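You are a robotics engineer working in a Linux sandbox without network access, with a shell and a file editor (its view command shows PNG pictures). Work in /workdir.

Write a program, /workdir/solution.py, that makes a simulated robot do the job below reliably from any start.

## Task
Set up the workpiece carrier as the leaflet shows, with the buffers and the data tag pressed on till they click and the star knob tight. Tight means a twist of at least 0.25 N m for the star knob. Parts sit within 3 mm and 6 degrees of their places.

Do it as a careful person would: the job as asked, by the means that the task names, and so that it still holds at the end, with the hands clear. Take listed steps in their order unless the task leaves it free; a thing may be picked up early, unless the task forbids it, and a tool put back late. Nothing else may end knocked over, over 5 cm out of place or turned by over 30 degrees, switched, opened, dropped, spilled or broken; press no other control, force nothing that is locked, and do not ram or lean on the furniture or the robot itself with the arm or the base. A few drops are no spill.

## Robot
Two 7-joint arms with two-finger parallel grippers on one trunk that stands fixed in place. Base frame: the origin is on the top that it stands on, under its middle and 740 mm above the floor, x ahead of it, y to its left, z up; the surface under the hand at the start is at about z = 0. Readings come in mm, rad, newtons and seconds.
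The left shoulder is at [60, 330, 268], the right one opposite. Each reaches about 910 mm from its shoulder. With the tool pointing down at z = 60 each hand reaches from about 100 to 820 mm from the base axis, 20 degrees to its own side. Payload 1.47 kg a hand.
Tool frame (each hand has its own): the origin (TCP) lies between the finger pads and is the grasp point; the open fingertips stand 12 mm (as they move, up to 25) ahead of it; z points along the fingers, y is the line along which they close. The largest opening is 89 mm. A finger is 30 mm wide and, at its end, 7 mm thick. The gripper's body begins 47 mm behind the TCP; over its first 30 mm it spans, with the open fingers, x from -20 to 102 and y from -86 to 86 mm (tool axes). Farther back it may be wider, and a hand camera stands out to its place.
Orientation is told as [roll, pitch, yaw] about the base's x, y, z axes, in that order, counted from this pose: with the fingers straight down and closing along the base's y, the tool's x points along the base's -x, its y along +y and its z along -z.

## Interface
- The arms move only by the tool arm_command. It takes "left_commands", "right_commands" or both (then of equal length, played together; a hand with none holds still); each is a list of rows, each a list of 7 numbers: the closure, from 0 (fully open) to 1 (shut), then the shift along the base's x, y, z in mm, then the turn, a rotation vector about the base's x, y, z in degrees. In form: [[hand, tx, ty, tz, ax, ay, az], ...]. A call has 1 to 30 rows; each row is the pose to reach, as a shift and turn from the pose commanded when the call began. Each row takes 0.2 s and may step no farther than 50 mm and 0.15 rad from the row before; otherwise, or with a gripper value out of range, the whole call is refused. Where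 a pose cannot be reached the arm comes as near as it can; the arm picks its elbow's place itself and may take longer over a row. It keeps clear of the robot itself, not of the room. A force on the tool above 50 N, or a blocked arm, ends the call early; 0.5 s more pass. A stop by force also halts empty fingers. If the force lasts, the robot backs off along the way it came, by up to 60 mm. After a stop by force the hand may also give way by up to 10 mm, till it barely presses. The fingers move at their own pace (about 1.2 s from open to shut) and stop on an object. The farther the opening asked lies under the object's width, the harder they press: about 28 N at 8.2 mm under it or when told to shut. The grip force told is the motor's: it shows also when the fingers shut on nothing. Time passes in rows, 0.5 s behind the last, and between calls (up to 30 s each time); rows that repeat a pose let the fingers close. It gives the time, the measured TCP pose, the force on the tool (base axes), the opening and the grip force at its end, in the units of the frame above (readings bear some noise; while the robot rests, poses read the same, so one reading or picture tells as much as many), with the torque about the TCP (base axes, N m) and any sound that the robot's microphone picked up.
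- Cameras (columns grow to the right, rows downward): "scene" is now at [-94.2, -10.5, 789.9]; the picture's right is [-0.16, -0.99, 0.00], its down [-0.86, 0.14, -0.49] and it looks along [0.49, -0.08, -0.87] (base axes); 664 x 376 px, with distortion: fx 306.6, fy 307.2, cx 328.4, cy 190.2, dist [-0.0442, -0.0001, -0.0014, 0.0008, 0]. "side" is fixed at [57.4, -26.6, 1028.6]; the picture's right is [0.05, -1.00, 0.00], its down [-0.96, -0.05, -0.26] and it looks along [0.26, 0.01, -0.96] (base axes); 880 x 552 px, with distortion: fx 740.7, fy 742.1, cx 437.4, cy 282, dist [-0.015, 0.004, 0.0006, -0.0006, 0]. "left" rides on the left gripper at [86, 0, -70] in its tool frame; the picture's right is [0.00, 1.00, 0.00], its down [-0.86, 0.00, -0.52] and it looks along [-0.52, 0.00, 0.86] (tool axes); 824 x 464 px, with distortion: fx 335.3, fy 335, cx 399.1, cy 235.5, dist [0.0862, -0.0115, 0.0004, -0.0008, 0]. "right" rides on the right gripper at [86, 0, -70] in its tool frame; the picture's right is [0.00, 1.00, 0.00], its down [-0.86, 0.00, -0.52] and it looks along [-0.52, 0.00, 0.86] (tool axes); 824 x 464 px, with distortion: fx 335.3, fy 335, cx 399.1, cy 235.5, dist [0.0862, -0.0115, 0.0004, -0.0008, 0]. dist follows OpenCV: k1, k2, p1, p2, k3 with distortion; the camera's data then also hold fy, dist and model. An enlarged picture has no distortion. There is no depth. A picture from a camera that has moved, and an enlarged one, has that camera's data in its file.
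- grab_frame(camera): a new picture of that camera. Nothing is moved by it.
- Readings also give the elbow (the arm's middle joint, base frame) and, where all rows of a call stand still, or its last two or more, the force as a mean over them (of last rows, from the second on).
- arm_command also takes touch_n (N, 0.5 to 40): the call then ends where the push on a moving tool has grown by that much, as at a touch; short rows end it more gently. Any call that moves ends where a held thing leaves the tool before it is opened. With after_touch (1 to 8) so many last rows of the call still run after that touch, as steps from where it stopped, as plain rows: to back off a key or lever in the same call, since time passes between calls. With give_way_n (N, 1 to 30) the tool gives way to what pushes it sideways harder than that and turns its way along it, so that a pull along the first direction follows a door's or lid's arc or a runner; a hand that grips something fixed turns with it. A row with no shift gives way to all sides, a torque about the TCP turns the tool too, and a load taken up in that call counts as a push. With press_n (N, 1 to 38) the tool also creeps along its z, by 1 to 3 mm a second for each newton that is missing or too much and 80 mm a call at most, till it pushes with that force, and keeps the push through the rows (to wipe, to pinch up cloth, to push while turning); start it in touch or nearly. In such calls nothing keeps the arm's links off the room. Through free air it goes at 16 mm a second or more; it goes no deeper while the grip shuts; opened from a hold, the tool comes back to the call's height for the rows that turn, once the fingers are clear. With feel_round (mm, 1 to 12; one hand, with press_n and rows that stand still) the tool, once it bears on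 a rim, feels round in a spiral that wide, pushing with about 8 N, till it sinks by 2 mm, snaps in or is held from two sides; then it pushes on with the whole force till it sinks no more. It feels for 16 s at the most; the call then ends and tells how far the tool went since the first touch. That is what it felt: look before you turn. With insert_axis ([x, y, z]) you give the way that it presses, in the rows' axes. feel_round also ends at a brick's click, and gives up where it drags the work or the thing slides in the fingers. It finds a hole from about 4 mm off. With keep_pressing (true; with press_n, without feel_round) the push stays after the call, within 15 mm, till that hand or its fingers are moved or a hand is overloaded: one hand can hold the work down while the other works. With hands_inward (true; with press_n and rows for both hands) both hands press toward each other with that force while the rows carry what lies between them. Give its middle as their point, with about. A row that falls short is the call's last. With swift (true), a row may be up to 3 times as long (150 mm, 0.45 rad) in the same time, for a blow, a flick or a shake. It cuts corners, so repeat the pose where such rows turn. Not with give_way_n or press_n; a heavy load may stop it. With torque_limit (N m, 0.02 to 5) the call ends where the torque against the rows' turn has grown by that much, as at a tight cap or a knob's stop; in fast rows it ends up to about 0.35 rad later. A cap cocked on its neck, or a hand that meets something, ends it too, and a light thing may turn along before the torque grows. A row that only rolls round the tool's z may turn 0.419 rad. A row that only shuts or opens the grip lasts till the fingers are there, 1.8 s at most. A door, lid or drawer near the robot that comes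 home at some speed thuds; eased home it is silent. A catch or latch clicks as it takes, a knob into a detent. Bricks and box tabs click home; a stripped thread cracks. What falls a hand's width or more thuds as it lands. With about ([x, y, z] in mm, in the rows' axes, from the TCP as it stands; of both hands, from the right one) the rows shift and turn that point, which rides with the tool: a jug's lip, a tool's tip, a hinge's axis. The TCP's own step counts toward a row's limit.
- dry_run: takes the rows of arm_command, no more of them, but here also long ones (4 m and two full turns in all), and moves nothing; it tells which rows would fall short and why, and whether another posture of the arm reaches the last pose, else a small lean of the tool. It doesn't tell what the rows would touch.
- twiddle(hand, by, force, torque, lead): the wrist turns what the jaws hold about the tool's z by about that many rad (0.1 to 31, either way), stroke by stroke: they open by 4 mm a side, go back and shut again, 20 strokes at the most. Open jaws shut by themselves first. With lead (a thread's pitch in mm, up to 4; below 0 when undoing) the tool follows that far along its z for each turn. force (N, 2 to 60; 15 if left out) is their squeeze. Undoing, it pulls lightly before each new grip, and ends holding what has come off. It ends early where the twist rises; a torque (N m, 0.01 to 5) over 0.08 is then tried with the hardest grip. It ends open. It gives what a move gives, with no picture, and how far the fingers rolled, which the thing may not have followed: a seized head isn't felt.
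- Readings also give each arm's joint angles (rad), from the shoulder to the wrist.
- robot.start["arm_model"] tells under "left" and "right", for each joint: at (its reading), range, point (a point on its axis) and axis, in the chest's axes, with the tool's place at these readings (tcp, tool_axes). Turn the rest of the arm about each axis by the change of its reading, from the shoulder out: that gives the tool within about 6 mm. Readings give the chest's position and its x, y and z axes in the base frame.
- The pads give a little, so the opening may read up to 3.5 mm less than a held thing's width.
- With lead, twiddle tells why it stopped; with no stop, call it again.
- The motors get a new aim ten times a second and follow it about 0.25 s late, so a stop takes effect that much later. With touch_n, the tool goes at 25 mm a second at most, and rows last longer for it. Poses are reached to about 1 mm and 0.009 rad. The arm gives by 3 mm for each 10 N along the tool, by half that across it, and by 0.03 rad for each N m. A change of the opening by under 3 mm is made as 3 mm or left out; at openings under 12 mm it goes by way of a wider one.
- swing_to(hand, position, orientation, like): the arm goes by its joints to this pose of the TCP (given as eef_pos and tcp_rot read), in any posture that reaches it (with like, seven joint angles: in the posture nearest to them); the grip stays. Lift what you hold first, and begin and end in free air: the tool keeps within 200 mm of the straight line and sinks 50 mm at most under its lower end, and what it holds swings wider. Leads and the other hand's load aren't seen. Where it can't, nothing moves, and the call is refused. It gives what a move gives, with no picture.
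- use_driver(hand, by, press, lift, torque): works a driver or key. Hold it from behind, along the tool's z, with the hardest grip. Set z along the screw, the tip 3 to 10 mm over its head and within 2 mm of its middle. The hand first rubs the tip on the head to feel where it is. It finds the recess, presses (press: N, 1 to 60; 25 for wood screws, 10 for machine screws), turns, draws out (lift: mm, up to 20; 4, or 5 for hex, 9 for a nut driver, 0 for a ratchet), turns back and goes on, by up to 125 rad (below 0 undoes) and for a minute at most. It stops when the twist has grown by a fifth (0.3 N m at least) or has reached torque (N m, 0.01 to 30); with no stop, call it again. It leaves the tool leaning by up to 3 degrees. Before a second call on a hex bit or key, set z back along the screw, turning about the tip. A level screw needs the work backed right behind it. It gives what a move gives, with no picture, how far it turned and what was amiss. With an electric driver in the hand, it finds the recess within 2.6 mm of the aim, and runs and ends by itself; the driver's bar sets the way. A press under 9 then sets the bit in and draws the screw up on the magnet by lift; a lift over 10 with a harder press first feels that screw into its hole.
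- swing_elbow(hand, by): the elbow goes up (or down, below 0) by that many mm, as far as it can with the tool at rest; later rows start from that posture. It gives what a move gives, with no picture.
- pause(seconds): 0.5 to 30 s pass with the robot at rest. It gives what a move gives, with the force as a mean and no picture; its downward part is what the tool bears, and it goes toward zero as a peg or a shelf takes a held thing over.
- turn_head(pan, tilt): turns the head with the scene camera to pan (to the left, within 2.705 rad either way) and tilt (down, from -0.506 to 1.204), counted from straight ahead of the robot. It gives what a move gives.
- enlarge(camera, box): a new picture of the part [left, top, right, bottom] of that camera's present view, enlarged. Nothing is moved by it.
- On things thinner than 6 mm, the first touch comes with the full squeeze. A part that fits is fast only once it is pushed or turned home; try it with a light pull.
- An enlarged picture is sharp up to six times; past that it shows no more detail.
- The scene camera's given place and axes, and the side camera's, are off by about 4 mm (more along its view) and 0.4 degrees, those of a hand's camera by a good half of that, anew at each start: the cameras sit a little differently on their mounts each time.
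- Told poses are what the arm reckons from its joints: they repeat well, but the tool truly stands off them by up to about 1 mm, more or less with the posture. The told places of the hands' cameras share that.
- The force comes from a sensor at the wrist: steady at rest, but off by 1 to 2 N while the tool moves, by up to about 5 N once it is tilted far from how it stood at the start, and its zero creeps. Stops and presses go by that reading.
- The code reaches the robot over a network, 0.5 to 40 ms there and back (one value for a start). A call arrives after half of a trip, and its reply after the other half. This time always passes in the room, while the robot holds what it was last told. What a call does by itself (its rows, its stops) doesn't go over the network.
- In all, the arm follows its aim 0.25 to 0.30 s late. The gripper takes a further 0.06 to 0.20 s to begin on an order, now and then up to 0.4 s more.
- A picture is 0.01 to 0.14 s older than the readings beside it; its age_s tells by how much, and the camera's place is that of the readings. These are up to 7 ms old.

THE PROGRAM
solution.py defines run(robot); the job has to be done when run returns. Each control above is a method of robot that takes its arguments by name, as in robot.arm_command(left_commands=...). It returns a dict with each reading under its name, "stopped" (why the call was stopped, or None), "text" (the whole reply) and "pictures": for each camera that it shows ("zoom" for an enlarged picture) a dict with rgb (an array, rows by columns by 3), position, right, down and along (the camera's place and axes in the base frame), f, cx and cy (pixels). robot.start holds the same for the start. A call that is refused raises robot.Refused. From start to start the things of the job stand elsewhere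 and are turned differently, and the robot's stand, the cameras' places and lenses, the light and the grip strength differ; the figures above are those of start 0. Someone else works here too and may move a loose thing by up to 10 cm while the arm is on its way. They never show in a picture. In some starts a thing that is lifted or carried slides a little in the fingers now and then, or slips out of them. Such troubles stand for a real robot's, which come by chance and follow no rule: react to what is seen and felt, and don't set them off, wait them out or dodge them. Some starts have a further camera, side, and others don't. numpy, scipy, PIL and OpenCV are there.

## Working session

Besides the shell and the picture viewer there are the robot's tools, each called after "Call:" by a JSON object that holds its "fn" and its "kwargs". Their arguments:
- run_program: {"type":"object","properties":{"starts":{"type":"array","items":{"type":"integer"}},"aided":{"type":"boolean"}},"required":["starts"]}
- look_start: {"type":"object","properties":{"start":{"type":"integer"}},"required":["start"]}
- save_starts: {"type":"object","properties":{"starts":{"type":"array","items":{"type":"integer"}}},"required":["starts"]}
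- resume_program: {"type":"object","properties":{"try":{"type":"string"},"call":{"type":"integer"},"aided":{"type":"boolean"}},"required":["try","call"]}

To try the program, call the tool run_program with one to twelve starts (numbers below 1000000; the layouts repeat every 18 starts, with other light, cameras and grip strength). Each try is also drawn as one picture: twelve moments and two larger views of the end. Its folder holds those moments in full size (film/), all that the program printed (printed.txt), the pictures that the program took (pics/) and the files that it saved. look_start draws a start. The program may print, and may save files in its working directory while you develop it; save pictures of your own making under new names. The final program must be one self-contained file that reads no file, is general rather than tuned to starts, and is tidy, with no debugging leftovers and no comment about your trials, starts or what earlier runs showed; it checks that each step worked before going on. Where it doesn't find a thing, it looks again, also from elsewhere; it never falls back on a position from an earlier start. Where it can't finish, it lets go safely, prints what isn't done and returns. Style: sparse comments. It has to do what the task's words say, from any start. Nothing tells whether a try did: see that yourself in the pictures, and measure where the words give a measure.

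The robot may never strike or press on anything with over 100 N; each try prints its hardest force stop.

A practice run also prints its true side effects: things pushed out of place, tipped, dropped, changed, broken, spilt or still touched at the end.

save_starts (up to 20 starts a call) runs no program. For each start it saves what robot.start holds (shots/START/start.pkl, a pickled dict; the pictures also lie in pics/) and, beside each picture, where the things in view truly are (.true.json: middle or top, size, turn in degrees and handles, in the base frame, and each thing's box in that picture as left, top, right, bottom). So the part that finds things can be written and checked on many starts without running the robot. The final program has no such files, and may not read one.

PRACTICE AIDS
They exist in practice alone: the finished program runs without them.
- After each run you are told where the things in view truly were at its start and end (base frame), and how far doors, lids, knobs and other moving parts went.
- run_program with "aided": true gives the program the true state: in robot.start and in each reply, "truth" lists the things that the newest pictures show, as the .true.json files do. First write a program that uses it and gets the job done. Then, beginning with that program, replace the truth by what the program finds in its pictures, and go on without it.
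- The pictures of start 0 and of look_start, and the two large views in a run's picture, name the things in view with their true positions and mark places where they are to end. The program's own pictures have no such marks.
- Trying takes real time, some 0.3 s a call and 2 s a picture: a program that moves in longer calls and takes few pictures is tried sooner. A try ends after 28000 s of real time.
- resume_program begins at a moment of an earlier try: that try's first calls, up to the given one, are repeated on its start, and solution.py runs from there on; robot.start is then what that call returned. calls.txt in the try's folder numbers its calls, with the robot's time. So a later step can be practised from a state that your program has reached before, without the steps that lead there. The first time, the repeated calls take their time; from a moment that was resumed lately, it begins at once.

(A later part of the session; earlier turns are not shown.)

Call:
{"fn": "run_program", "kwargs": {"starts": [147,148,149,151,153,154,156,158,160,146]}}

```text
start 147: the program ran to its end; ended at 1374 s after 663 calls; force stops 0; side effects: none; picture: runs/047_start147/film.png
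truly, at the start (base frame, mm): carrier plate middle [259.0, 15.0, 39.0], turned -97.0 degrees; brass bush middle [107.0, -197.0, 12.0], turned -19.0 degrees; thin locating pin middle [265.0, -123.0, 27.0], turned 160.0 degrees; brass bush middle [269.0, -318.0, 22.0], turned -95.0 degrees; thick locating pin middle [153.0, -286.0, 11.0], turned -16.0 degrees; nest plate middle [343.0, -264.0, 38.0], turned -95.0 degrees; thick washer middle [233.0, 297.0, 16.0], turned -7.0 degrees; corner buffer middle [373.0, 349.0, 22.0], turned 16.0 degrees; corner buffer middle [393.0, 227.0, 22.0], turned 157.0 degrees; corner buffer middle [306.0, 308.0, 22.0], turned 84.0 degrees; corner buffer middle [296.0, 218.0, 22.0], turned 84.0 degrees; star knob middle [250.0, 361.0, 26.0], turned -16.0 degrees; data tag middle [307.0, 168.0, 19.0], turned -170.0 degrees; leaflet middle [535.0, 20.0, 133.0], turned -90.0 degrees; buffer board middle [301.0, 263.0, 9.0], turned -96.0 degrees; blue t-shirt middle [471.0, 576.0, 46.0], its own corners (two of the hem, then the upper outer ends) [[373.0, 619.0, 2.0], [405.0, 601.0, 1.0], [374.0, 536.0, 31.0], [375.0, 551.0, 4.0]], the middle of its top edge [530.0, 555.0, 79.0], 13% lying open
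truly, at the end (base frame, mm): carrier plate middle [259.0, 15.0, 39.0], turned -97.0 degrees; brass bush middle [255.0, -21.0, 17.0], turned -8.0 degrees; thin locating pin middle [263.0, 51.0, 37.0], turned 165.0 degrees; brass bush middle [263.0, 51.0, 18.0], turned -25.0 degrees; thick locating pin middle [256.0, -21.0, 37.0], turned 21.0 degrees; nest plate middle [260.0, 15.0, 49.0], turned -96.0 degrees; thick washer middle [259.0, 14.0, 61.0], turned 103.0 degrees; corner buffer middle [205.0, 106.0, 30.0], turned -113.0 degrees; corner buffer middle [333.0, 91.0, 30.0], turned 99.0 degrees; corner buffer middle [313.0, -76.0, 30.0], turned 8.0 degrees; corner buffer middle [186.0, -61.0, 30.0], turned 176.0 degrees; star knob middle [259.0, 15.0, 79.0], turned 1.0 degrees; data tag middle [203.0, 21.0, 27.0], turned 30.0 degrees; orange wiper middle [252.0, 557.0, 19.0], its own corners [[153.0, 536.0, 26.0], [165.0, 613.0, 1.0], [351.0, 656.0, 1.0], [223.0, 513.0, 10.0]], 28% lying open; blue t-shirt middle [471.0, 576.0, 46.0], its own corners (two of the hem, then the upper outer ends) [[373.0, 619.0, 2.0], [405.0, 601.0, 1.0], [374.0, 536.0, 31.0], [375.0, 551.0, 4.0]], the middle of its top edge [530.0, 555.0, 79.0], 13% lying open; pin board middle [309.0, -264.0, 15.0], turned -95.0 degrees
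test drop; looking again
test drop; looking again
test drop; looking again

start 148: the program ran to its end; ended at 1622 s after 832 calls; force stops 0; side effects: none; picture: runs/047_start148/film.png
truly, at the start (base frame, mm): carrier plate middle [276.0, 15.0, 39.0], turned -94.0 degrees; brass bush middle [253.0, -99.0, 18.0], turned 170.0 degrees; thin locating pin middle [483.0, -280.0, 11.0], turned -64.0 degrees; brass bush middle [238.0, -388.0, 12.0], turned 50.0 degrees; thick locating pin middle [143.0, -228.0, 11.0], turned 87.0 degrees; nest plate middle [385.0, -235.0, 38.0], turned -90.0 degrees; thick washer middle [355.0, 171.0, 14.0], turned 116.0 degrees; corner buffer middle [373.0, 363.0, 22.0], turned 95.0 degrees; corner buffer middle [445.0, 209.0, 16.0], turned 107.0 degrees; corner buffer middle [310.0, 281.0, 22.0], turned -99.0 degrees; corner buffer middle [409.0, 302.0, 22.0], turned -76.0 degrees; star knob middle [239.0, 206.0, 26.0], turned 104.0 degrees; data tag middle [260.0, 330.0, 19.0], turned 90.0 degrees; leaflet middle [571.0, -58.0, 133.0], turned -91.0 degrees; buffer board middle [320.0, 270.0, 9.0], turned -90.0 degrees; pin board middle [320.0, -235.0, 15.0], turned -90.0 degrees
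truly, at the end (base frame, mm): carrier plate middle [276.0, 15.0, 39.0], turned -94.0 degrees; brass bush middle [278.0, 51.0, 18.0], turned 147.0 degrees; thin locating pin middle [278.0, 51.0, 37.0], turned -128.0 degrees; brass bush middle [274.0, -21.0, 18.0], turned 163.0 degrees; thick locating pin middle [274.0, -21.0, 37.0], turned 63.0 degrees; nest plate middle [276.0, 15.0, 49.0], turned -94.0 degrees; thick washer middle [276.0, 16.0, 61.0], turned -56.0 degrees; corner buffer middle [218.0, 103.0, 30.0], turned -176.0 degrees; corner buffer middle [207.0, -64.0, 30.0], turned 164.0 degrees; corner buffer middle [345.0, 95.0, 30.0], turned 8.0 degrees; corner buffer middle [334.0, -73.0, 30.0], turned -136.0 degrees; star knob middle [276.0, 15.0, 79.0], turned 101.0 degrees; data tag middle [219.0, 19.0, 27.0], turned 124.0 degrees; orange wiper middle [302.0, 557.0, 19.0], its own corners [[203.0, 536.0, 26.0], [215.0, 613.0, 1.0], [401.0, 656.0, 1.0], [273.0, 512.0, 10.0]], 28% lying open; blue t-shirt middle [522.0, 576.0, 46.0], its own corners (two of the hem, then the upper outer ends) [[423.0, 619.0, 2.0], [455.0, 600.0, 1.0], [425.0, 536.0, 31.0], [425.0, 551.0, 4.0]], the middle of its top edge [580.0, 554.0, 79.0], 13% lying open; buffer board middle [320.0, 270.0, 9.0], turned -90.0 degrees
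test drop; looking again
test drop; looking again
test drop; looking again
the bush is not between the fingers; looking again
test drop; looking again

start 149: the program ran to its end; ended at 1045 s after 526 calls; force stops 0; side effects: none; picture: runs/047_start149/film.png
truly, at the start (base frame, mm): carrier plate middle [247.0, 69.0, 39.0], turned -89.0 degrees; brass bush middle [161.0, -103.0, 12.0], turned 85.0 degrees; thin locating pin middle [197.0, -185.0, 32.0], turned -86.0 degrees; brass bush middle [259.0, -271.0, 22.0], turned -86.0 degrees; thick locating pin middle [221.0, -64.0, 27.0], turned 125.0 degrees; nest plate middle [325.0, -206.0, 38.0], turned -86.0 degrees; thick washer middle [203.0, 332.0, 16.0], turned -95.0 degrees; corner buffer middle [356.0, 388.0, 22.0], turned -45.0 degrees; corner buffer middle [287.0, 253.0, 22.0], turned 53.0 degrees; corner buffer middle [267.0, 371.0, 22.0], turned 85.0 degrees; corner buffer middle [379.0, 239.0, 17.0], turned 3.0 degrees; star knob middle [218.0, 221.0, 14.0], turned -20.0 degrees; data tag middle [220.0, 417.0, 19.0], turned 58.0 degrees; blue t-shirt middle [472.0, 626.0, 46.0], its own corners (two of the hem, then the upper outer ends) [[373.0, 669.0, 2.0], [405.0, 650.0, 1.0], [375.0, 586.0, 31.0], [375.0, 601.0, 4.0]], the middle of its top edge [530.0, 604.0, 79.0], 13% lying open; leaflet middle [524.0, 143.0, 133.0], turned -91.0 degrees; orange wiper middle [252.0, 607.0, 19.0], its own corners [[153.0, 586.0, 26.0], [165.0, 663.0, 1.0], [351.0, 706.0, 1.0], [223.0, 562.0, 10.0]], 28% lying open
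truly, at the end (base frame, mm): carrier plate middle [247.0, 69.0, 39.0], turned -89.0 degrees; brass bush middle [247.0, 33.0, 17.0], turned 68.0 degrees; thin locating pin middle [246.0, 106.0, 37.0], turned -156.0 degrees; brass bush middle [246.0, 105.0, 18.0], turned 0.0 degrees; thick locating pin middle [247.0, 34.0, 37.0], turned 129.0 degrees; nest plate middle [246.0, 69.0, 49.0], turned -89.0 degrees; thick washer middle [247.0, 69.0, 61.0], turned 107.0 degrees; corner buffer middle [182.0, 152.0, 30.0], turned -115.0 degrees; corner buffer middle [310.0, 154.0, 30.0], turned -25.0 degrees; corner buffer middle [312.0, -14.0, 30.0], turned -89.0 degrees; corner buffer middle [184.0, -16.0, 30.0], turned 37.0 degrees; star knob middle [247.0, 69.0, 79.0], turned -25.0 degrees; data tag middle [190.0, 68.0, 27.0], turned 45.0 degrees; orange wiper middle [252.0, 607.0, 19.0], its own corners [[153.0, 586.0, 26.0], [165.0, 663.0, 1.0], [351.0, 706.0, 1.0], [223.0, 562.0, 10.0]], 28% lying open; buffer board middle [263.0, 327.0, 9.0], turned -95.0 degrees; blue t-shirt middle [472.0, 626.0, 46.0], its own corners (two of the hem, then the upper outer ends) [[373.0, 669.0, 2.0], [405.0, 650.0, 1.0], [375.0, 586.0, 31.0], [375.0, 601.0, 4.0]], the middle of its top edge [530.0, 604.0, 79.0], 13% lying open
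test drop; looking again
stopped in row 13 (left hand): the held thing left the tool; looking again

start 151: the program ran to its end; ended at 1664 s after 856 calls; force stops 0; side effects: none; picture: runs/047_start151/film.png
truly, at the start (base frame, mm): carrier plate middle [270.0, -44.0, 39.0], turned -23.0 degrees; brass bush middle [326.0, -222.0, 22.0], turned -87.0 degrees; thin locating pin middle [199.0, -376.0, 27.0], turned -138.0 degrees; brass bush middle [331.0, -342.0, 22.0], turned -87.0 degrees; thick locating pin middle [195.0, -233.0, 27.0], turned 172.0 degrees; nest plate middle [398.0, -279.0, 38.0], turned -87.0 degrees; thick washer middle [365.0, 320.0, 13.0], turned 28.0 degrees; corner buffer middle [394.0, 112.0, 17.0], turned 26.0 degrees; corner buffer middle [428.0, 241.0, 22.0], turned 141.0 degrees; corner buffer middle [330.0, 240.0, 22.0], turned -149.0 degrees; corner buffer middle [320.0, 175.0, 22.0], turned 90.0 degrees; star knob middle [232.0, 165.0, 26.0], turned 0.0 degrees; data tag middle [245.0, 289.0, 19.0], turned -53.0 degrees; leaflet middle [575.0, -35.0, 133.0], turned -87.0 degrees; buffer board middle [320.0, 220.0, 9.0], turned -90.0 degrees; orange wiper middle [302.0, 507.0, 19.0], its own corners [[203.0, 486.0, 26.0], [215.0, 563.0, 1.0], [401.0, 606.0, 1.0], [273.0, 463.0, 10.0]], 28% lying open
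truly, at the end (base frame, mm): carrier plate middle [271.0, -44.0, 39.0], turned -23.0 degrees; brass bush middle [238.0, -30.0, 18.0], turned -5.0 degrees; thin locating pin middle [238.0, -30.0, 37.0], turned -158.0 degrees; brass bush middle [304.0, -58.0, 17.0], turned -76.0 degrees; thick locating pin middle [304.0, -58.0, 37.0], turned -142.0 degrees; nest plate middle [272.0, -44.0, 49.0], turned -23.0 degrees; thick washer middle [270.0, -44.0, 61.0], turned 73.0 degrees; corner buffer middle [323.0, -136.0, 30.0], turned -66.0 degrees; corner buffer middle [218.0, 48.0, 30.0], turned 84.0 degrees; corner buffer middle [168.0, -70.0, 30.0], turned -77.0 degrees; corner buffer middle [373.0, -18.0, 30.0], turned -8.0 degrees; star knob middle [271.0, -44.0, 79.0], turned -56.0 degrees; data tag middle [248.0, -97.0, 27.0], turned -172.0 degrees; orange wiper middle [302.0, 507.0, 19.0], its own corners [[203.0, 486.0, 26.0], [215.0, 563.0, 1.0], [401.0, 606.0, 1.0], [273.0, 463.0, 10.0]], 28% lying open; blue t-shirt middle [521.0, 526.0, 46.0], its own corners (two of the hem, then the upper outer ends) [[423.0, 569.0, 2.0], [455.0, 551.0, 1.0], [424.0, 485.0, 32.0], [425.0, 501.0, 4.0]], the middle of its top edge [580.0, 505.0, 78.0], 13% lying open; pin board middle [334.0, -283.0, 15.0], turned -87.0 degrees
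test drop; looking again
the buffer is not between the fingers; looking again
test drop; looking again
test drop; looking again
the bush did not come along; looking again
test drop; looking again
stopped in row 12 (left hand): the held thing left the tool; looking again

start 153: the program ran to its end; ended at 1052 s after 549 calls; force stops 0; side effects: none; picture: runs/047_start153/film.png
truly, at the start (base frame, mm): carrier plate middle [262.0, -34.0, 39.0], turned 64.0 degrees; brass bush middle [326.0, -234.0, 22.0], turned -81.0 degrees; thin locating pin middle [165.0, -299.0, 11.0], turned 99.0 degrees; brass bush middle [345.0, -353.0, 22.0], turned -81.0 degrees; thick locating pin middle [366.0, -449.0, 11.0], turned 10.0 degrees; nest plate middle [405.0, -282.0, 38.0], turned -81.0 degrees; thick washer middle [262.0, 254.0, 16.0], turned -91.0 degrees; corner buffer middle [388.0, 296.0, 22.0], turned 89.0 degrees; corner buffer middle [417.0, 225.0, 22.0], turned -67.0 degrees; corner buffer middle [332.0, 160.0, 22.0], turned -81.0 degrees; corner buffer middle [350.0, 233.0, 22.0], turned 29.0 degrees; star knob middle [266.0, 170.0, 26.0], turned 70.0 degrees; data tag middle [263.0, 314.0, 19.0], turned 89.0 degrees; leaflet middle [585.0, -30.0, 133.0], turned -90.0 degrees; buffer board middle [322.0, 253.0, 9.0], turned -91.0 degrees; blue t-shirt middle [522.0, 526.0, 46.0], its own corners (two of the hem, then the upper outer ends) [[423.0, 569.0, 2.0], [455.0, 550.0, 1.0], [425.0, 486.0, 31.0], [425.0, 501.0, 4.0]], the middle of its top edge [580.0, 504.0, 79.0], 13% lying open
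truly, at the end (base frame, mm): carrier plate middle [262.0, -34.0, 39.0], turned 64.0 degrees; brass bush middle [277.0, -1.0, 17.0], turned -55.0 degrees; thin locating pin middle [247.0, -66.0, 37.0], turned 159.0 degrees; brass bush middle [247.0, -66.0, 18.0], turned -17.0 degrees; thick locating pin middle [277.0, -1.0, 37.0], turned 104.0 degrees; nest plate middle [262.0, -33.0, 49.0], turned 64.0 degrees; thick washer middle [262.0, -33.0, 61.0], turned 127.0 degrees; corner buffer middle [356.0, 14.0, 30.0], turned 44.0 degrees; corner buffer middle [283.0, -137.0, 30.0], turned -116.0 degrees; corner buffer middle [241.0, 70.0, 30.0], turned -115.0 degrees; corner buffer middle [168.0, -82.0, 30.0], turned -24.0 degrees; star knob middle [262.0, -34.0, 79.0], turned -121.0 degrees; data tag middle [313.0, -58.0, 27.0], turned 144.0 degrees; orange wiper middle [302.0, 507.0, 18.0], its own corners [[203.0, 486.0, 26.0], [215.0, 563.0, 1.0], [401.0, 606.0, 1.0], [274.0, 463.0, 11.0]], 28% lying open; pin board middle [341.0, -292.0, 15.0], turned -81.0 degrees; blue t-shirt middle [521.0, 526.0, 46.0], its own corners (two of the hem, then the upper outer ends) [[423.0, 569.0, 2.0], [455.0, 550.0, 1.0], [424.0, 486.0, 31.0], [425.0, 501.0, 4.0]], the middle of its top edge [580.0, 505.0, 79.0], 13% lying open
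test drop; looking again
test drop; looking again

start 154: the program ran to its end; ended at 1195 s after 580 calls; force stops 0; side effects: none; picture: runs/047_start154/film.png
truly, at the start (base frame, mm): carrier plate middle [296.0, 7.0, 39.0], turned 98.0 degrees; brass bush middle [395.0, -111.0, 12.0], turned 110.0 degrees; thin locating pin middle [208.0, -205.0, 32.0], turned -90.0 degrees; brass bush middle [265.0, -295.0, 22.0], turned -90.0 degrees; thick locating pin middle [160.0, -349.0, 27.0], turned 120.0 degrees; nest plate middle [335.0, -235.0, 38.0], turned -90.0 degrees; thick washer middle [395.0, 311.0, 10.0], turned 87.0 degrees; corner buffer middle [391.0, 177.0, 18.0], turned -91.0 degrees; corner buffer middle [392.0, 236.0, 17.0], turned 83.0 degrees; corner buffer middle [352.0, 376.0, 17.0], turned -41.0 degrees; corner buffer middle [295.0, 249.0, 22.0], turned 154.0 degrees; star knob middle [241.0, 154.0, 15.0], turned 118.0 degrees; data tag middle [249.0, 317.0, 19.0], turned -33.0 degrees; leaflet middle [536.0, 34.0, 133.0], turned -90.0 degrees; blue t-shirt middle [472.0, 576.0, 46.0], its own corners (two of the hem, then the upper outer ends) [[373.0, 619.0, 2.0], [405.0, 600.0, 1.0], [375.0, 536.0, 31.0], [375.0, 551.0, 4.0]], the middle of its top edge [530.0, 554.0, 79.0], 13% lying open; buffer board middle [270.0, 270.0, 9.0], turned -90.0 degrees
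truly, at the end (base frame, mm): carrier plate middle [296.0, 7.0, 39.0], turned 98.0 degrees; brass bush middle [290.0, 43.0, 17.0], turned 15.0 degrees; thin locating pin middle [301.0, -28.0, 37.0], turned 47.0 degrees; brass bush middle [301.0, -28.0, 18.0], turned 19.0 degrees; thick locating pin middle [290.0, 43.0, 37.0], turned -47.0 degrees; nest plate middle [296.0, 8.0, 49.0], turned 99.0 degrees; thick washer middle [296.0, 6.0, 61.0], turned 146.0 degrees; corner buffer middle [347.0, 99.0, 30.0], turned -163.0 degrees; corner buffer middle [371.0, -67.0, 30.0], turned 16.0 degrees; corner buffer middle [244.0, -85.0, 30.0], turned 149.0 degrees; corner buffer middle [220.0, 81.0, 30.0], turned 86.0 degrees; star knob middle [296.0, 7.0, 79.0], turned 71.0 degrees; data tag middle [352.0, 15.0, 27.0], turned 17.0 degrees; orange wiper middle [252.0, 557.0, 19.0], its own corners [[153.0, 536.0, 26.0], [165.0, 613.0, 1.0], [351.0, 656.0, 1.0], [223.0, 512.0, 10.0]], 28% lying open; blue t-shirt middle [472.0, 576.0, 46.0], its own corners (two of the hem, then the upper outer ends) [[373.0, 619.0, 2.0], [405.0, 600.0, 1.0], [375.0, 536.0, 31.0], [375.0, 551.0, 4.0]], the middle of its top edge [530.0, 554.0, 79.0], 13% lying open; buffer board middle [270.0, 270.0, 9.0], turned -90.0 degrees
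stopped in row 6 (left hand): the held thing left the tool; looking again
stopped in row 11 (left hand): the held thing left the tool; looking again

start 156: the program ran to its end; ended at 1453 s after 927 calls; force stops 1, the hardest at 52 N; side effects: none; picture: runs/047_start156/film.png
truly, at the start (base frame, mm): carrier plate middle [289.0, 23.0, 39.0], turned -91.0 degrees; brass bush middle [278.0, -178.0, 22.0], turned -89.0 degrees; thin locating pin middle [222.0, -209.0, 32.0], turned -89.0 degrees; brass bush middle [280.0, -298.0, 22.0], turned -89.0 degrees; thick locating pin middle [197.0, -104.0, 11.0], turned 176.0 degrees; nest plate middle [349.0, -237.0, 38.0], turned -89.0 degrees; thick washer middle [224.0, 155.0, 4.0], turned -87.0 degrees; corner buffer middle [367.0, 357.0, 22.0], turned 125.0 degrees; corner buffer middle [347.0, 176.0, 22.0], turned 125.0 degrees; corner buffer middle [358.0, 290.0, 22.0], turned 63.0 degrees; corner buffer middle [270.0, 225.0, 22.0], turned 90.0 degrees; star knob middle [172.0, 219.0, 26.0], turned 167.0 degrees; data tag middle [266.0, 283.0, 19.0], turned -155.0 degrees; leaflet middle [520.0, 65.0, 133.0], turned -90.0 degrees; buffer board middle [270.0, 270.0, 9.0], turned -90.0 degrees; pin board middle [284.0, -238.0, 15.0], turned -89.0 degrees
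truly, at the end (base frame, mm): carrier plate middle [292.0, 25.0, 39.0], turned -92.0 degrees; brass bush middle [291.0, -12.0, 17.0], turned -68.0 degrees; thin locating pin middle [294.0, 61.0, 37.0], turned -153.0 degrees; brass bush middle [294.0, 61.0, 18.0], turned 2.0 degrees; thick locating pin middle [291.0, -12.0, 37.0], turned -125.0 degrees; nest plate middle [292.0, 25.0, 49.0], turned -92.0 degrees; thick washer middle [293.0, 25.0, 61.0], turned -100.0 degrees; corner buffer middle [359.0, 107.0, 30.0], turned 71.0 degrees; corner buffer middle [231.0, 111.0, 30.0], turned 106.0 degrees; corner buffer middle [226.0, -57.0, 30.0], turned 12.0 degrees; corner buffer middle [354.0, -61.0, 30.0], turned 59.0 degrees; star knob middle [292.0, 25.0, 79.0], turned 130.0 degrees; data tag middle [235.0, 26.0, 27.0], turned 94.0 degrees; orange wiper middle [252.0, 557.0, 19.0], its own corners [[153.0, 536.0, 26.0], [165.0, 613.0, 1.0], [351.0, 656.0, 1.0], [223.0, 513.0, 10.0]], 28% lying open; blue t-shirt middle [471.0, 576.0, 46.0], its own corners (two of the hem, then the upper outer ends) [[373.0, 619.0, 2.0], [405.0, 601.0, 1.0], [374.0, 536.0, 31.0], [375.0, 551.0, 4.0]], the middle of its top edge [530.0, 555.0, 79.0], 13% lying open; buffer board middle [270.0, 270.0, 9.0], turned -90.0 degrees
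the buffer is not between the fingers; looking again
test drop; looking again
test drop; looking again
the buffer is not in its seat; looking again
test drop; looking again

start 158: the program ran to its end; ended at 1318 s after 655 calls; force stops 1, the hardest at 50 N; side effects: none; picture: runs/047_start158/film.png
truly, at the start (base frame, mm): carrier plate middle [234.0, 65.0, 39.0], turned -88.0 degrees; brass bush middle [98.0, -133.0, 12.0], turned -27.0 degrees; thin locating pin middle [213.0, -70.0, 27.0], turned 124.0 degrees; brass bush middle [441.0, -158.0, 12.0], turned 84.0 degrees; thick locating pin middle [200.0, -366.0, 11.0], turned 172.0 degrees; nest plate middle [330.0, -208.0, 38.0], turned -97.0 degrees; thick washer middle [295.0, 227.0, 10.0], turned -123.0 degrees; corner buffer middle [355.0, 425.0, 22.0], turned -32.0 degrees; corner buffer middle [348.0, 296.0, 22.0], turned 111.0 degrees; corner buffer middle [374.0, 361.0, 17.0], turned 167.0 degrees; corner buffer middle [214.0, 368.0, 22.0], turned 64.0 degrees; star knob middle [186.0, 228.0, 17.0], turned 61.0 degrees; data tag middle [288.0, 344.0, 19.0], turned 174.0 degrees; leaflet middle [517.0, 104.0, 133.0], turned -90.0 degrees; buffer board middle [253.0, 336.0, 9.0], turned -90.0 degrees; blue t-shirt middle [471.0, 626.0, 46.0], its own corners (two of the hem, then the upper outer ends) [[372.0, 669.0, 2.0], [405.0, 651.0, 1.0], [374.0, 586.0, 31.0], [375.0, 601.0, 4.0]], the middle of its top edge [530.0, 605.0, 79.0], 13% lying open
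truly, at the end (base frame, mm): carrier plate middle [233.0, 67.0, 39.0], turned -89.0 degrees; brass bush middle [234.0, 31.0, 17.0], turned 93.0 degrees; thin locating pin middle [232.0, 104.0, 37.0], turned 137.0 degrees; brass bush middle [232.0, 103.0, 18.0], turned -156.0 degrees; thick locating pin middle [233.0, 32.0, 37.0], turned 114.0 degrees; nest plate middle [233.0, 68.0, 49.0], turned -89.0 degrees; thick washer middle [233.0, 67.0, 61.0], turned -103.0 degrees; corner buffer middle [296.0, 152.0, 30.0], turned 90.0 degrees; corner buffer middle [168.0, 150.0, 30.0], turned 112.0 degrees; corner buffer middle [171.0, -18.0, 30.0], turned 24.0 degrees; corner buffer middle [299.0, -16.0, 30.0], turned 3.0 degrees; star knob middle [233.0, 67.0, 79.0], turned 170.0 degrees; data tag middle [176.0, 66.0, 27.0], turned 40.0 degrees; orange wiper middle [252.0, 607.0, 19.0], its own corners [[153.0, 586.0, 26.0], [165.0, 663.0, 1.0], [351.0, 706.0, 1.0], [223.0, 563.0, 10.0]], 28% lying open; buffer board middle [253.0, 337.0, 9.0], turned -90.0 degrees; blue t-shirt middle [471.0, 626.0, 46.0], its own corners (two of the hem, then the upper outer ends) [[372.0, 669.0, 2.0], [405.0, 651.0, 1.0], [374.0, 586.0, 31.0], [375.0, 601.0, 4.0]], the middle of its top edge [530.0, 605.0, 79.0], 13% lying open
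test drop; looking again
test drop; looking again

start 160: the program ran to its end; ended at 2195 s after 1131 calls; force stops 0; side effects: none; picture: runs/047_start160/film.png
truly, at the start (base frame, mm): carrier plate middle [222.0, 14.0, 39.0], turned -101.0 degrees; brass bush middle [434.0, -149.0, 12.0], turned -75.0 degrees; thin locating pin middle [283.0, -399.0, 11.0], turned -6.0 degrees; brass bush middle [394.0, -294.0, 12.0], turned -158.0 degrees; thick locating pin middle [149.0, -205.0, 27.0], turned -159.0 degrees; nest plate middle [335.0, -235.0, 38.0], turned -90.0 degrees; thick washer middle [210.0, 270.0, 16.0], turned -90.0 degrees; corner buffer middle [339.0, 165.0, 18.0], turned -76.0 degrees; corner buffer middle [335.0, 225.0, 22.0], turned 90.0 degrees; corner buffer middle [278.0, 165.0, 18.0], turned 72.0 degrees; corner buffer middle [270.0, 225.0, 22.0], turned 90.0 degrees; star knob middle [200.0, 184.0, 26.0], turned -174.0 degrees; data tag middle [239.0, 335.0, 19.0], turned -97.0 degrees; leaflet middle [518.0, 126.0, 133.0], turned -89.0 degrees; buffer board middle [270.0, 270.0, 9.0], turned -90.0 degrees; blue t-shirt middle [472.0, 576.0, 46.0], its own corners (two of the hem, then the upper outer ends) [[373.0, 619.0, 2.0], [405.0, 600.0, 1.0], [375.0, 536.0, 31.0], [375.0, 551.0, 4.0]], the middle of its top edge [530.0, 554.0, 79.0], 13% lying open
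truly, at the end (base frame, mm): carrier plate middle [222.0, 14.0, 39.0], turned -101.0 degrees; brass bush middle [215.0, -20.0, 17.0], turned -62.0 degrees; thin locating pin middle [229.0, 50.0, 37.0], turned -158.0 degrees; brass bush middle [230.0, 50.0, 18.0], turned -57.0 degrees; thick locating pin middle [215.0, -20.0, 37.0], turned -135.0 degrees; nest plate middle [222.0, 15.0, 49.0], turned -101.0 degrees; thick washer middle [222.0, 15.0, 61.0], turned -78.0 degrees; corner buffer middle [143.0, -56.0, 30.0], turned 171.0 degrees; corner buffer middle [269.0, -80.0, 30.0], turned 49.0 degrees; corner buffer middle [301.0, 84.0, 30.0], turned 48.0 degrees; corner buffer middle [176.0, 109.0, 30.0], turned 5.0 degrees; star knob middle [222.0, 14.0, 79.0], turned 57.0 degrees; data tag middle [166.0, 25.0, 27.0], turned 79.0 degrees; orange wiper middle [252.0, 557.0, 19.0], its own corners [[153.0, 536.0, 26.0], [165.0, 613.0, 1.0], [351.0, 656.0, 1.0], [223.0, 512.0, 10.0]], 28% lying open; blue t-shirt middle [472.0, 576.0, 46.0], its own corners (two of the hem, then the upper outer ends) [[373.0, 619.0, 2.0], [405.0, 600.0, 1.0], [375.0, 536.0, 31.0], [375.0, 551.0, 4.0]], the middle of its top edge [530.0, 554.0, 79.0], 13% lying open; buffer board middle [270.0, 270.0, 9.0], turned -90.0 degrees
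test drop; looking again
test drop; looking again
test drop; looking again
there is no way to carry the buffer; looking again
test drop; looking again
the tag has moved; looking again
stopped in row 8 (left hand): the held thing left the tool; looking again
the bush did not come along; looking again
test drop; looking again
test drop; looking again
stopped in row 8 (left hand): the held thing left the tool; looking again

start 146: the program ran to its end; ended at 1120 s after 572 calls; force stops 0; side effects: none; picture: runs/047_start146/film.png
truly, at the start (base frame, mm): carrier plate middle [340.0, -18.0, 39.0], turned 161.0 degrees; brass bush middle [308.0, -399.0, 12.0], turned 81.0 degrees; thin locating pin middle [198.0, -316.0, 27.0], turned 140.0 degrees; brass bush middle [445.0, -313.0, 12.0], turned -7.0 degrees; thick locating pin middle [309.0, -173.0, 27.0], turned -99.0 degrees; nest plate middle [385.0, -285.0, 38.0], turned -90.0 degrees; thick washer middle [275.0, 258.0, 16.0], turned -98.0 degrees; corner buffer middle [419.0, 328.0, 22.0], turned 99.0 degrees; corner buffer middle [441.0, 161.0, 19.0], turned -109.0 degrees; corner buffer middle [341.0, 295.0, 22.0], turned 82.0 degrees; corner buffer middle [328.0, 174.0, 22.0], turned -52.0 degrees; star knob middle [260.0, 175.0, 26.0], turned 174.0 degrees; data tag middle [283.0, 318.0, 19.0], turned 82.0 degrees; leaflet middle [577.0, -39.0, 133.0], turned -91.0 degrees; buffer board middle [335.0, 250.0, 9.0], turned -98.0 degrees; orange wiper middle [302.0, 507.0, 19.0], its own corners [[203.0, 486.0, 26.0], [215.0, 563.0, 1.0], [401.0, 606.0, 1.0], [273.0, 463.0, 10.0]], 28% lying open
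truly, at the end (base frame, mm): carrier plate middle [340.0, -18.0, 39.0], turned 161.0 degrees; brass bush middle [374.0, -30.0, 18.0], turned -164.0 degrees; thin locating pin middle [373.0, -30.0, 37.0], turned -75.0 degrees; brass bush middle [306.0, -6.0, 17.0], turned -13.0 degrees; thick locating pin middle [306.0, -6.0, 37.0], turned -68.0 degrees; nest plate middle [340.0, -18.0, 49.0], turned 161.0 degrees; thick washer middle [340.0, -18.0, 61.0], turned 165.0 degrees; corner buffer middle [398.0, -106.0, 30.0], turned 38.0 degrees; corner buffer middle [281.0, 70.0, 30.0], turned -175.0 degrees; corner buffer middle [440.0, 15.0, 30.0], turned 107.0 degrees; corner buffer middle [239.0, -51.0, 30.0], turned -91.0 degrees; star knob middle [340.0, -18.0, 79.0], turned 93.0 degrees; data tag middle [358.0, 36.0, 27.0], turned -81.0 degrees; orange wiper middle [302.0, 507.0, 19.0], its own corners [[203.0, 486.0, 26.0], [215.0, 563.0, 1.0], [401.0, 606.0, 1.0], [273.0, 463.0, 10.0]], 28% lying open; blue t-shirt middle [521.0, 526.0, 46.0], its own corners (two of the hem, then the upper outer ends) [[423.0, 569.0, 2.0], [455.0, 551.0, 1.0], [424.0, 486.0, 31.0], [425.0, 501.0, 4.0]], the middle of its top edge [580.0, 505.0, 79.0], 13% lying open; pin board middle [320.0, -285.0, 15.0], turned -90.0 degrees
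test drop; looking again
test drop; looking again
```

```bash
cd /workdir && cp -r src v/src_047 && cat lg.sh && for n in 146 147 148 149 151 153 154 156 158 160; do echo "== $n"; grep -n -i -E "DROP|TROUBLE|station|set down|setting" runs/047_start$n/printed.txt | cut -c1-200 | head -20; done
```

```text
#!/bin/bash
# lg.sh RUN [FROM_STEP] [TO_STEP]: compact log
awk -v a="${2:-0}" -v b="${3:-99}" '/=== step/{s=$4} s>=a && s<=b' runs/$1/log.txt | sed -E 's/ +/ /g; s/\[ /[/g; s/ \]/]/g; s/stopped in row [0-9]+ \((left|right) hand\): //; s/; the commanded pose.*(got|one)//; s/the force on the tool changed by as much as was asked/TOUCH/' | cut -c1-${W:-220}
== 146
1:test drop; looking again
2:test drop; looking again
== 147
1:test drop; looking again
2:test drop; looking again
3:test drop; looking again
== 148
1:test drop; looking again
2:test drop; looking again
3:test drop; looking again
5:test drop; looking again
== 149
1:test drop; looking again
== 151
1:test drop; looking again
3:test drop; looking again
4:test drop; looking again
6:test drop; looking again
== 153
1:test drop; looking again
2:test drop; looking again
== 154
== 156
2:test drop; looking again
3:test drop; looking again
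5:test drop; looking again
== 158
1:test drop; looking again
2:test drop; looking again
== 160
1:test drop; looking again
2:test drop; looking again
3:test drop; looking again
5:test drop; looking again
9:test drop; looking again
10:test drop; looking again
```

```bash
cd /workdir && grep -n -i "force" runs/047_start156/calls.txt | head; grep -n -i "force" runs/047_start158/calls.txt | head; head -5 runs/047_start156/calls.txt; grep -n -i -E "stopped|above" runs/047_start156/printed.txt | cut -c1-250 | head -40
```

```text
1 1.1 s arm_command
2 2.0 s arm_command
3 2.1 s dry_run
4 6.9 s arm_command
5 8.9 s arm_command
```

```bash
cd /workdir && ls runs/047_start156 && for n in 146 147 148 149 151 153 154 156 158 160; do echo "== $n"; grep -n -E "DROP|TROUBLE|station" runs/047_start$n/log.txt | cut -c1-160 | head -24; done; grep -n -E "above|50 N|force on the tool" runs/047_start156/log.txt | grep -v "changed by as much" | cut -c1-300;  grep -n -E "above|50 N|force on the tool" runs/047_start158/log.txt | grep -v "changed by as much" | cut -c1-300
```

```text
calls.txt
film
film.png
log.txt
o009_inspect_buffer.jpg
o010_inspect_buffer.jpg
o011_pregrasp_buffer.jpg
o012_aim_buffer.jpg
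o013_seat_buffer.jpg
o015_seat_buffer.jpg
o016_inspect_buffer.jpg
o017_inspect_buffer.jpg
o018_pregrasp_buffer.jpg
o023_inspect_buffer.jpg
o024_inspect_buffer.jpg
o025_pregrasp_buffer.jpg
o030_inspect_buffer.jpg
o031_inspect_buffer.jpg
o032_pregrasp_buffer.jpg
o033_aim_buffer.jpg
o034_seat_buffer.jpg
o036_seat_buffer.jpg
o037_inspect_buffer.jpg
o038_inspect_buffer.jpg
o039_pregrasp_buffer.jpg
o040_aim_buffer.jpg
o041_seat_buffer.jpg
o043_seat_buffer.jpg
o044_inspect_buffer.jpg
o045_inspect_buffer.jpg
o046_inspect_buffer.jpg
o047_pregrasp_buffer.jpg
o052_inspect_buffer.jpg
o053_inspect_buffer.jpg
o054_pregrasp_buffer.jpg
o055_aim_buffer.jpg
o056_seat_buffer.jpg
o058_seat_buffer.jpg
o063_inspect_buffer.jpg
o064_inspect_buffer.jpg
o065_pregrasp_buffer.jpg
o066_aim_buffer.jpg
o067_seat_buffer.jpg
o069_seat_buffer.jpg
o070_inspect_tag.jpg
o071_inspect_tag.jpg
o072_pregrasp_tag.jpg
o073_aim_tag.jpg
o074_seat_tag.jpg
o076_seat_tag.jpg
o077_inspect_bush.jpg
o078_inspect_bush.jpg
o079_pregrasp_bush.jpg
o080_aim_bush.jpg
o081_seat_bush.jpg
o082_inspect_bush.jpg
o083_inspect_bush.jpg
o084_pregrasp_bush.jpg
o085_aim_bush.jpg
o086_seat_bush.jpg
o087_inspect_thinpin.jpg
o088_inspect_thinpin.jpg
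o089_pregrasp_thinpin.jpg
o090_aim_thinpin.jpg
o091_seat_thinpin.jpg
o092_inspect_thickpin.jpg
o093_inspect_thickpin.jpg
o094_pregrasp_thickpin.jpg
o095_inspect_thickpin.jpg
o096_inspect_thickpin.jpg
o097_pregrasp_thickpin.jpg
o098_aim_thickpin.jpg
o099_aim_thickpin.jpg
o100_seat_thickpin.jpg
o101_inspect_nest.jpg
o102_inspect_nest.jpg
o103_pregrasp_nest.jpg
o104_aim_nest.jpg
o105_seat_nest.jpg
o106_inspect_washer.jpg
o107_inspect_washer.jpg
o108_pregrasp_washer.jpg
o109_aim_washer.jpg
o110_seat_washer.jpg
o111_inspect_knob.jpg
o112_inspect_knob.jpg
o113_pregrasp_knob.jpg
o118_inspect_knob.jpg
o119_inspect_knob.jpg
o120_pregrasp_knob.jpg
o121_inspect_knob.jpg
o122_inspect_knob.jpg
o123_pregrasp_knob.jpg
o124_inspect_knob.jpg
o125_inspect_knob.jpg
o126_pregrasp_knob.jpg
o127_aim_knob.jpg
o128_seat_knob.jpg
pics
printed.txt
solution.py
state00.pkl
state01.pkl
state02.pkl
state03.pkl
state04.pkl
state05.pkl
state06.pkl
state07.pkl
state08.pkl
state09.pkl
state10.pkl
state11.pkl
trace.txt
v001.pkl
v002.pkl
v003.pkl
v004.pkl
v005.pkl
v006.pkl
v007.pkl
v008.pkl
v009.pkl
v010.pkl
v011.pkl
v012.pkl
v013.pkl
v014.pkl
v015.pkl
v016.pkl
v017.pkl
v018.pkl
v019.pkl
v020.pkl
v021.pkl
v022.pkl
v023.pkl
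v024.pkl
v025.pkl
v026.pkl
v027.pkl
v028.pkl
v029.pkl
v030.pkl
v031.pkl
v032.pkl
v033.pkl
v034.pkl
v035.pkl
v036.pkl
v037.pkl
v038.pkl
v039.pkl
v040.pkl
v041.pkl
v042.pkl
v043.pkl
v044.pkl
v045.pkl
v046.pkl
v047.pkl
v048.pkl
v049.pkl
v050.pkl
v051.pkl
v052.pkl
v053.pkl
v054.pkl
v055.pkl
v056.pkl
v057.pkl
v058.pkl
v059.pkl
v060.pkl
v061.pkl
v062.pkl
v063.pkl
v064.pkl
v065.pkl
v066.pkl
v067.pkl
v068.pkl
v069.pkl
v070.pkl
v071.pkl
v072.pkl
v073.pkl
v074.pkl
v075.pkl
v076.pkl
v077.pkl
v078.pkl
v079.pkl
v080.pkl
v081.pkl
v082.pkl
v083.pkl
v084.pkl
v085.pkl
v086.pkl
v087.pkl
v088.pkl
v089.pkl
v090.pkl
v091.pkl
v092.pkl
v093.pkl
v094.pkl
v095.pkl
v096.pkl
v097.pkl
v098.pkl
v099.pkl
v100.pkl
v101.pkl
v102.pkl
v103.pkl
v104.pkl
v105.pkl
v106.pkl
v107.pkl
v108.pkl
v109.pkl
v110.pkl
v111.pkl
v112.pkl
v113.pkl
v114.pkl
v115.pkl
v116.pkl
v117.pkl
v118.pkl
v119.pkl
v120.pkl
v121.pkl
v122.pkl
v123.pkl
v124.pkl
v125.pkl
v126.pkl
v127.pkl
v128.pkl
== 146
73: 329.2 DROP tag [351.47 279.53  85.  ]
74: 332.1 TROUBLE test drop
183: 800.7 DROP knob [312.65 262.11  85.  ]
184: 803.0 TROUBLE test drop
== 147
12: 131.1 DROP buffer [375.1  308.87  85.  ]
13: 133.2 TROUBLE test drop
91: 517.2 DROP tag [273.08 267.84  85.  ]
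92: 519.5 TROUBLE test drop
217:1107.3 DROP knob [277.94 251.27  85.  ]
218:1109.5 TROUBLE test drop
== 148
12: 128.4 DROP buffer [246.26 348.26  85.  ]
13: 130.5 TROUBLE test drop
54: 326.1 DROP buffer [378.31 305.6   85.  ]
55: 328.4 TROUBLE test drop
84: 471.3 DROP buffer [356.09 276.71  85.  ]
85: 473.6 TROUBLE test drop
153: 818.3 TROUBLE the bush is not between the fingers
251:1296.3 DROP knob [297.18 256.07  85.  ]
252:1298.4 TROUBLE test drop
== 149
60: 294.9 DROP buffer [337.67 302.61  85.  ]
61: 297.2 TROUBLE test drop
187: 789.0 TROUBLE stopped in row 13 (left hand): the held thing left the tool
== 151
12: 122.4 DROP buffer [379.09 252.55  85.  ]
13: 124.7 TROUBLE test drop
38: 250.8 TROUBLE the buffer is not between the fingers
82: 440.4 DROP buffer [274.3  197.33  85.  ]
83: 442.4 TROUBLE test drop
114: 602.2 DROP tag [389.9  236.36  85.  ]
115: 604.5 TROUBLE test drop
172: 948.3 TROUBLE the bush did not come along
240:1213.3 DROP knob [399.57 267.96  85.  ]
241:1215.9 TROUBLE test drop
261:1370.2 TROUBLE stopped in row 12 (left hand): the held thing left the tool
== 153
160: 615.7 DROP washer [381.6  326.98  85.  ]
161: 617.9 TROUBLE test drop
181: 741.8 DROP knob [261.03 280.21  85.  ]
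182: 743.9 TROUBLE test drop
== 154
74: 323.3 TROUBLE stopped in row 6 (left hand): the held thing left the tool
181: 823.0 TROUBLE stopped in row 11 (left hand): the held thing left the tool
== 156
27: 166.1 TROUBLE the buffer is not between the fingers
34: 253.1 DROP buffer [344.5  268.36  85.  ]
35: 255.7 TROUBLE test drop
79: 443.8 DROP buffer [310.58 313.25  85.  ]
80: 446.0 TROUBLE test drop
104: 588.4 TROUBLE the buffer is not in its seat
253:1086.8 DROP knob [232.43 359.63  85.  ]
254:1089.1 TROUBLE test drop
== 158
28: 180.4 DROP buffer [279.52 395.    85.  ]
29: 182.8 TROUBLE test drop
203: 958.7 DROP knob [327.44 347.32  85.  ]
204: 961.0 TROUBLE test drop
== 160
12: 127.1 DROP buffer [275.42 282.29  85.  ]
13: 129.5 TROUBLE test drop
39: 273.2 DROP buffer [303.18 307.53  85.  ]
40: 275.4 TROUBLE test drop
68: 443.2 DROP buffer [253.85 339.27  85.  ]
69: 445.8 TROUBLE test drop
105: 679.7 TROUBLE there is no way to carry the buffer
134: 852.8 DROP tag [326.39 327.34  85.  ]
135: 855.5 TROUBLE test drop
145: 933.2 TROUBLE the tag has moved
152:1020.9 TROUBLE stopped in row 8 (left hand): the held thing left the tool
206:1340.8 TROUBLE the bush did not come along
281:1665.5 DROP washer [337.42 280.56  85.  ]
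282:1667.7 TROUBLE test drop
306:1789.2 DROP knob [307.08 346.29  85.  ]
307:1791.5 TROUBLE test drop
316:1877.4 TROUBLE stopped in row 8 (left hand): the held thing left the tool
```

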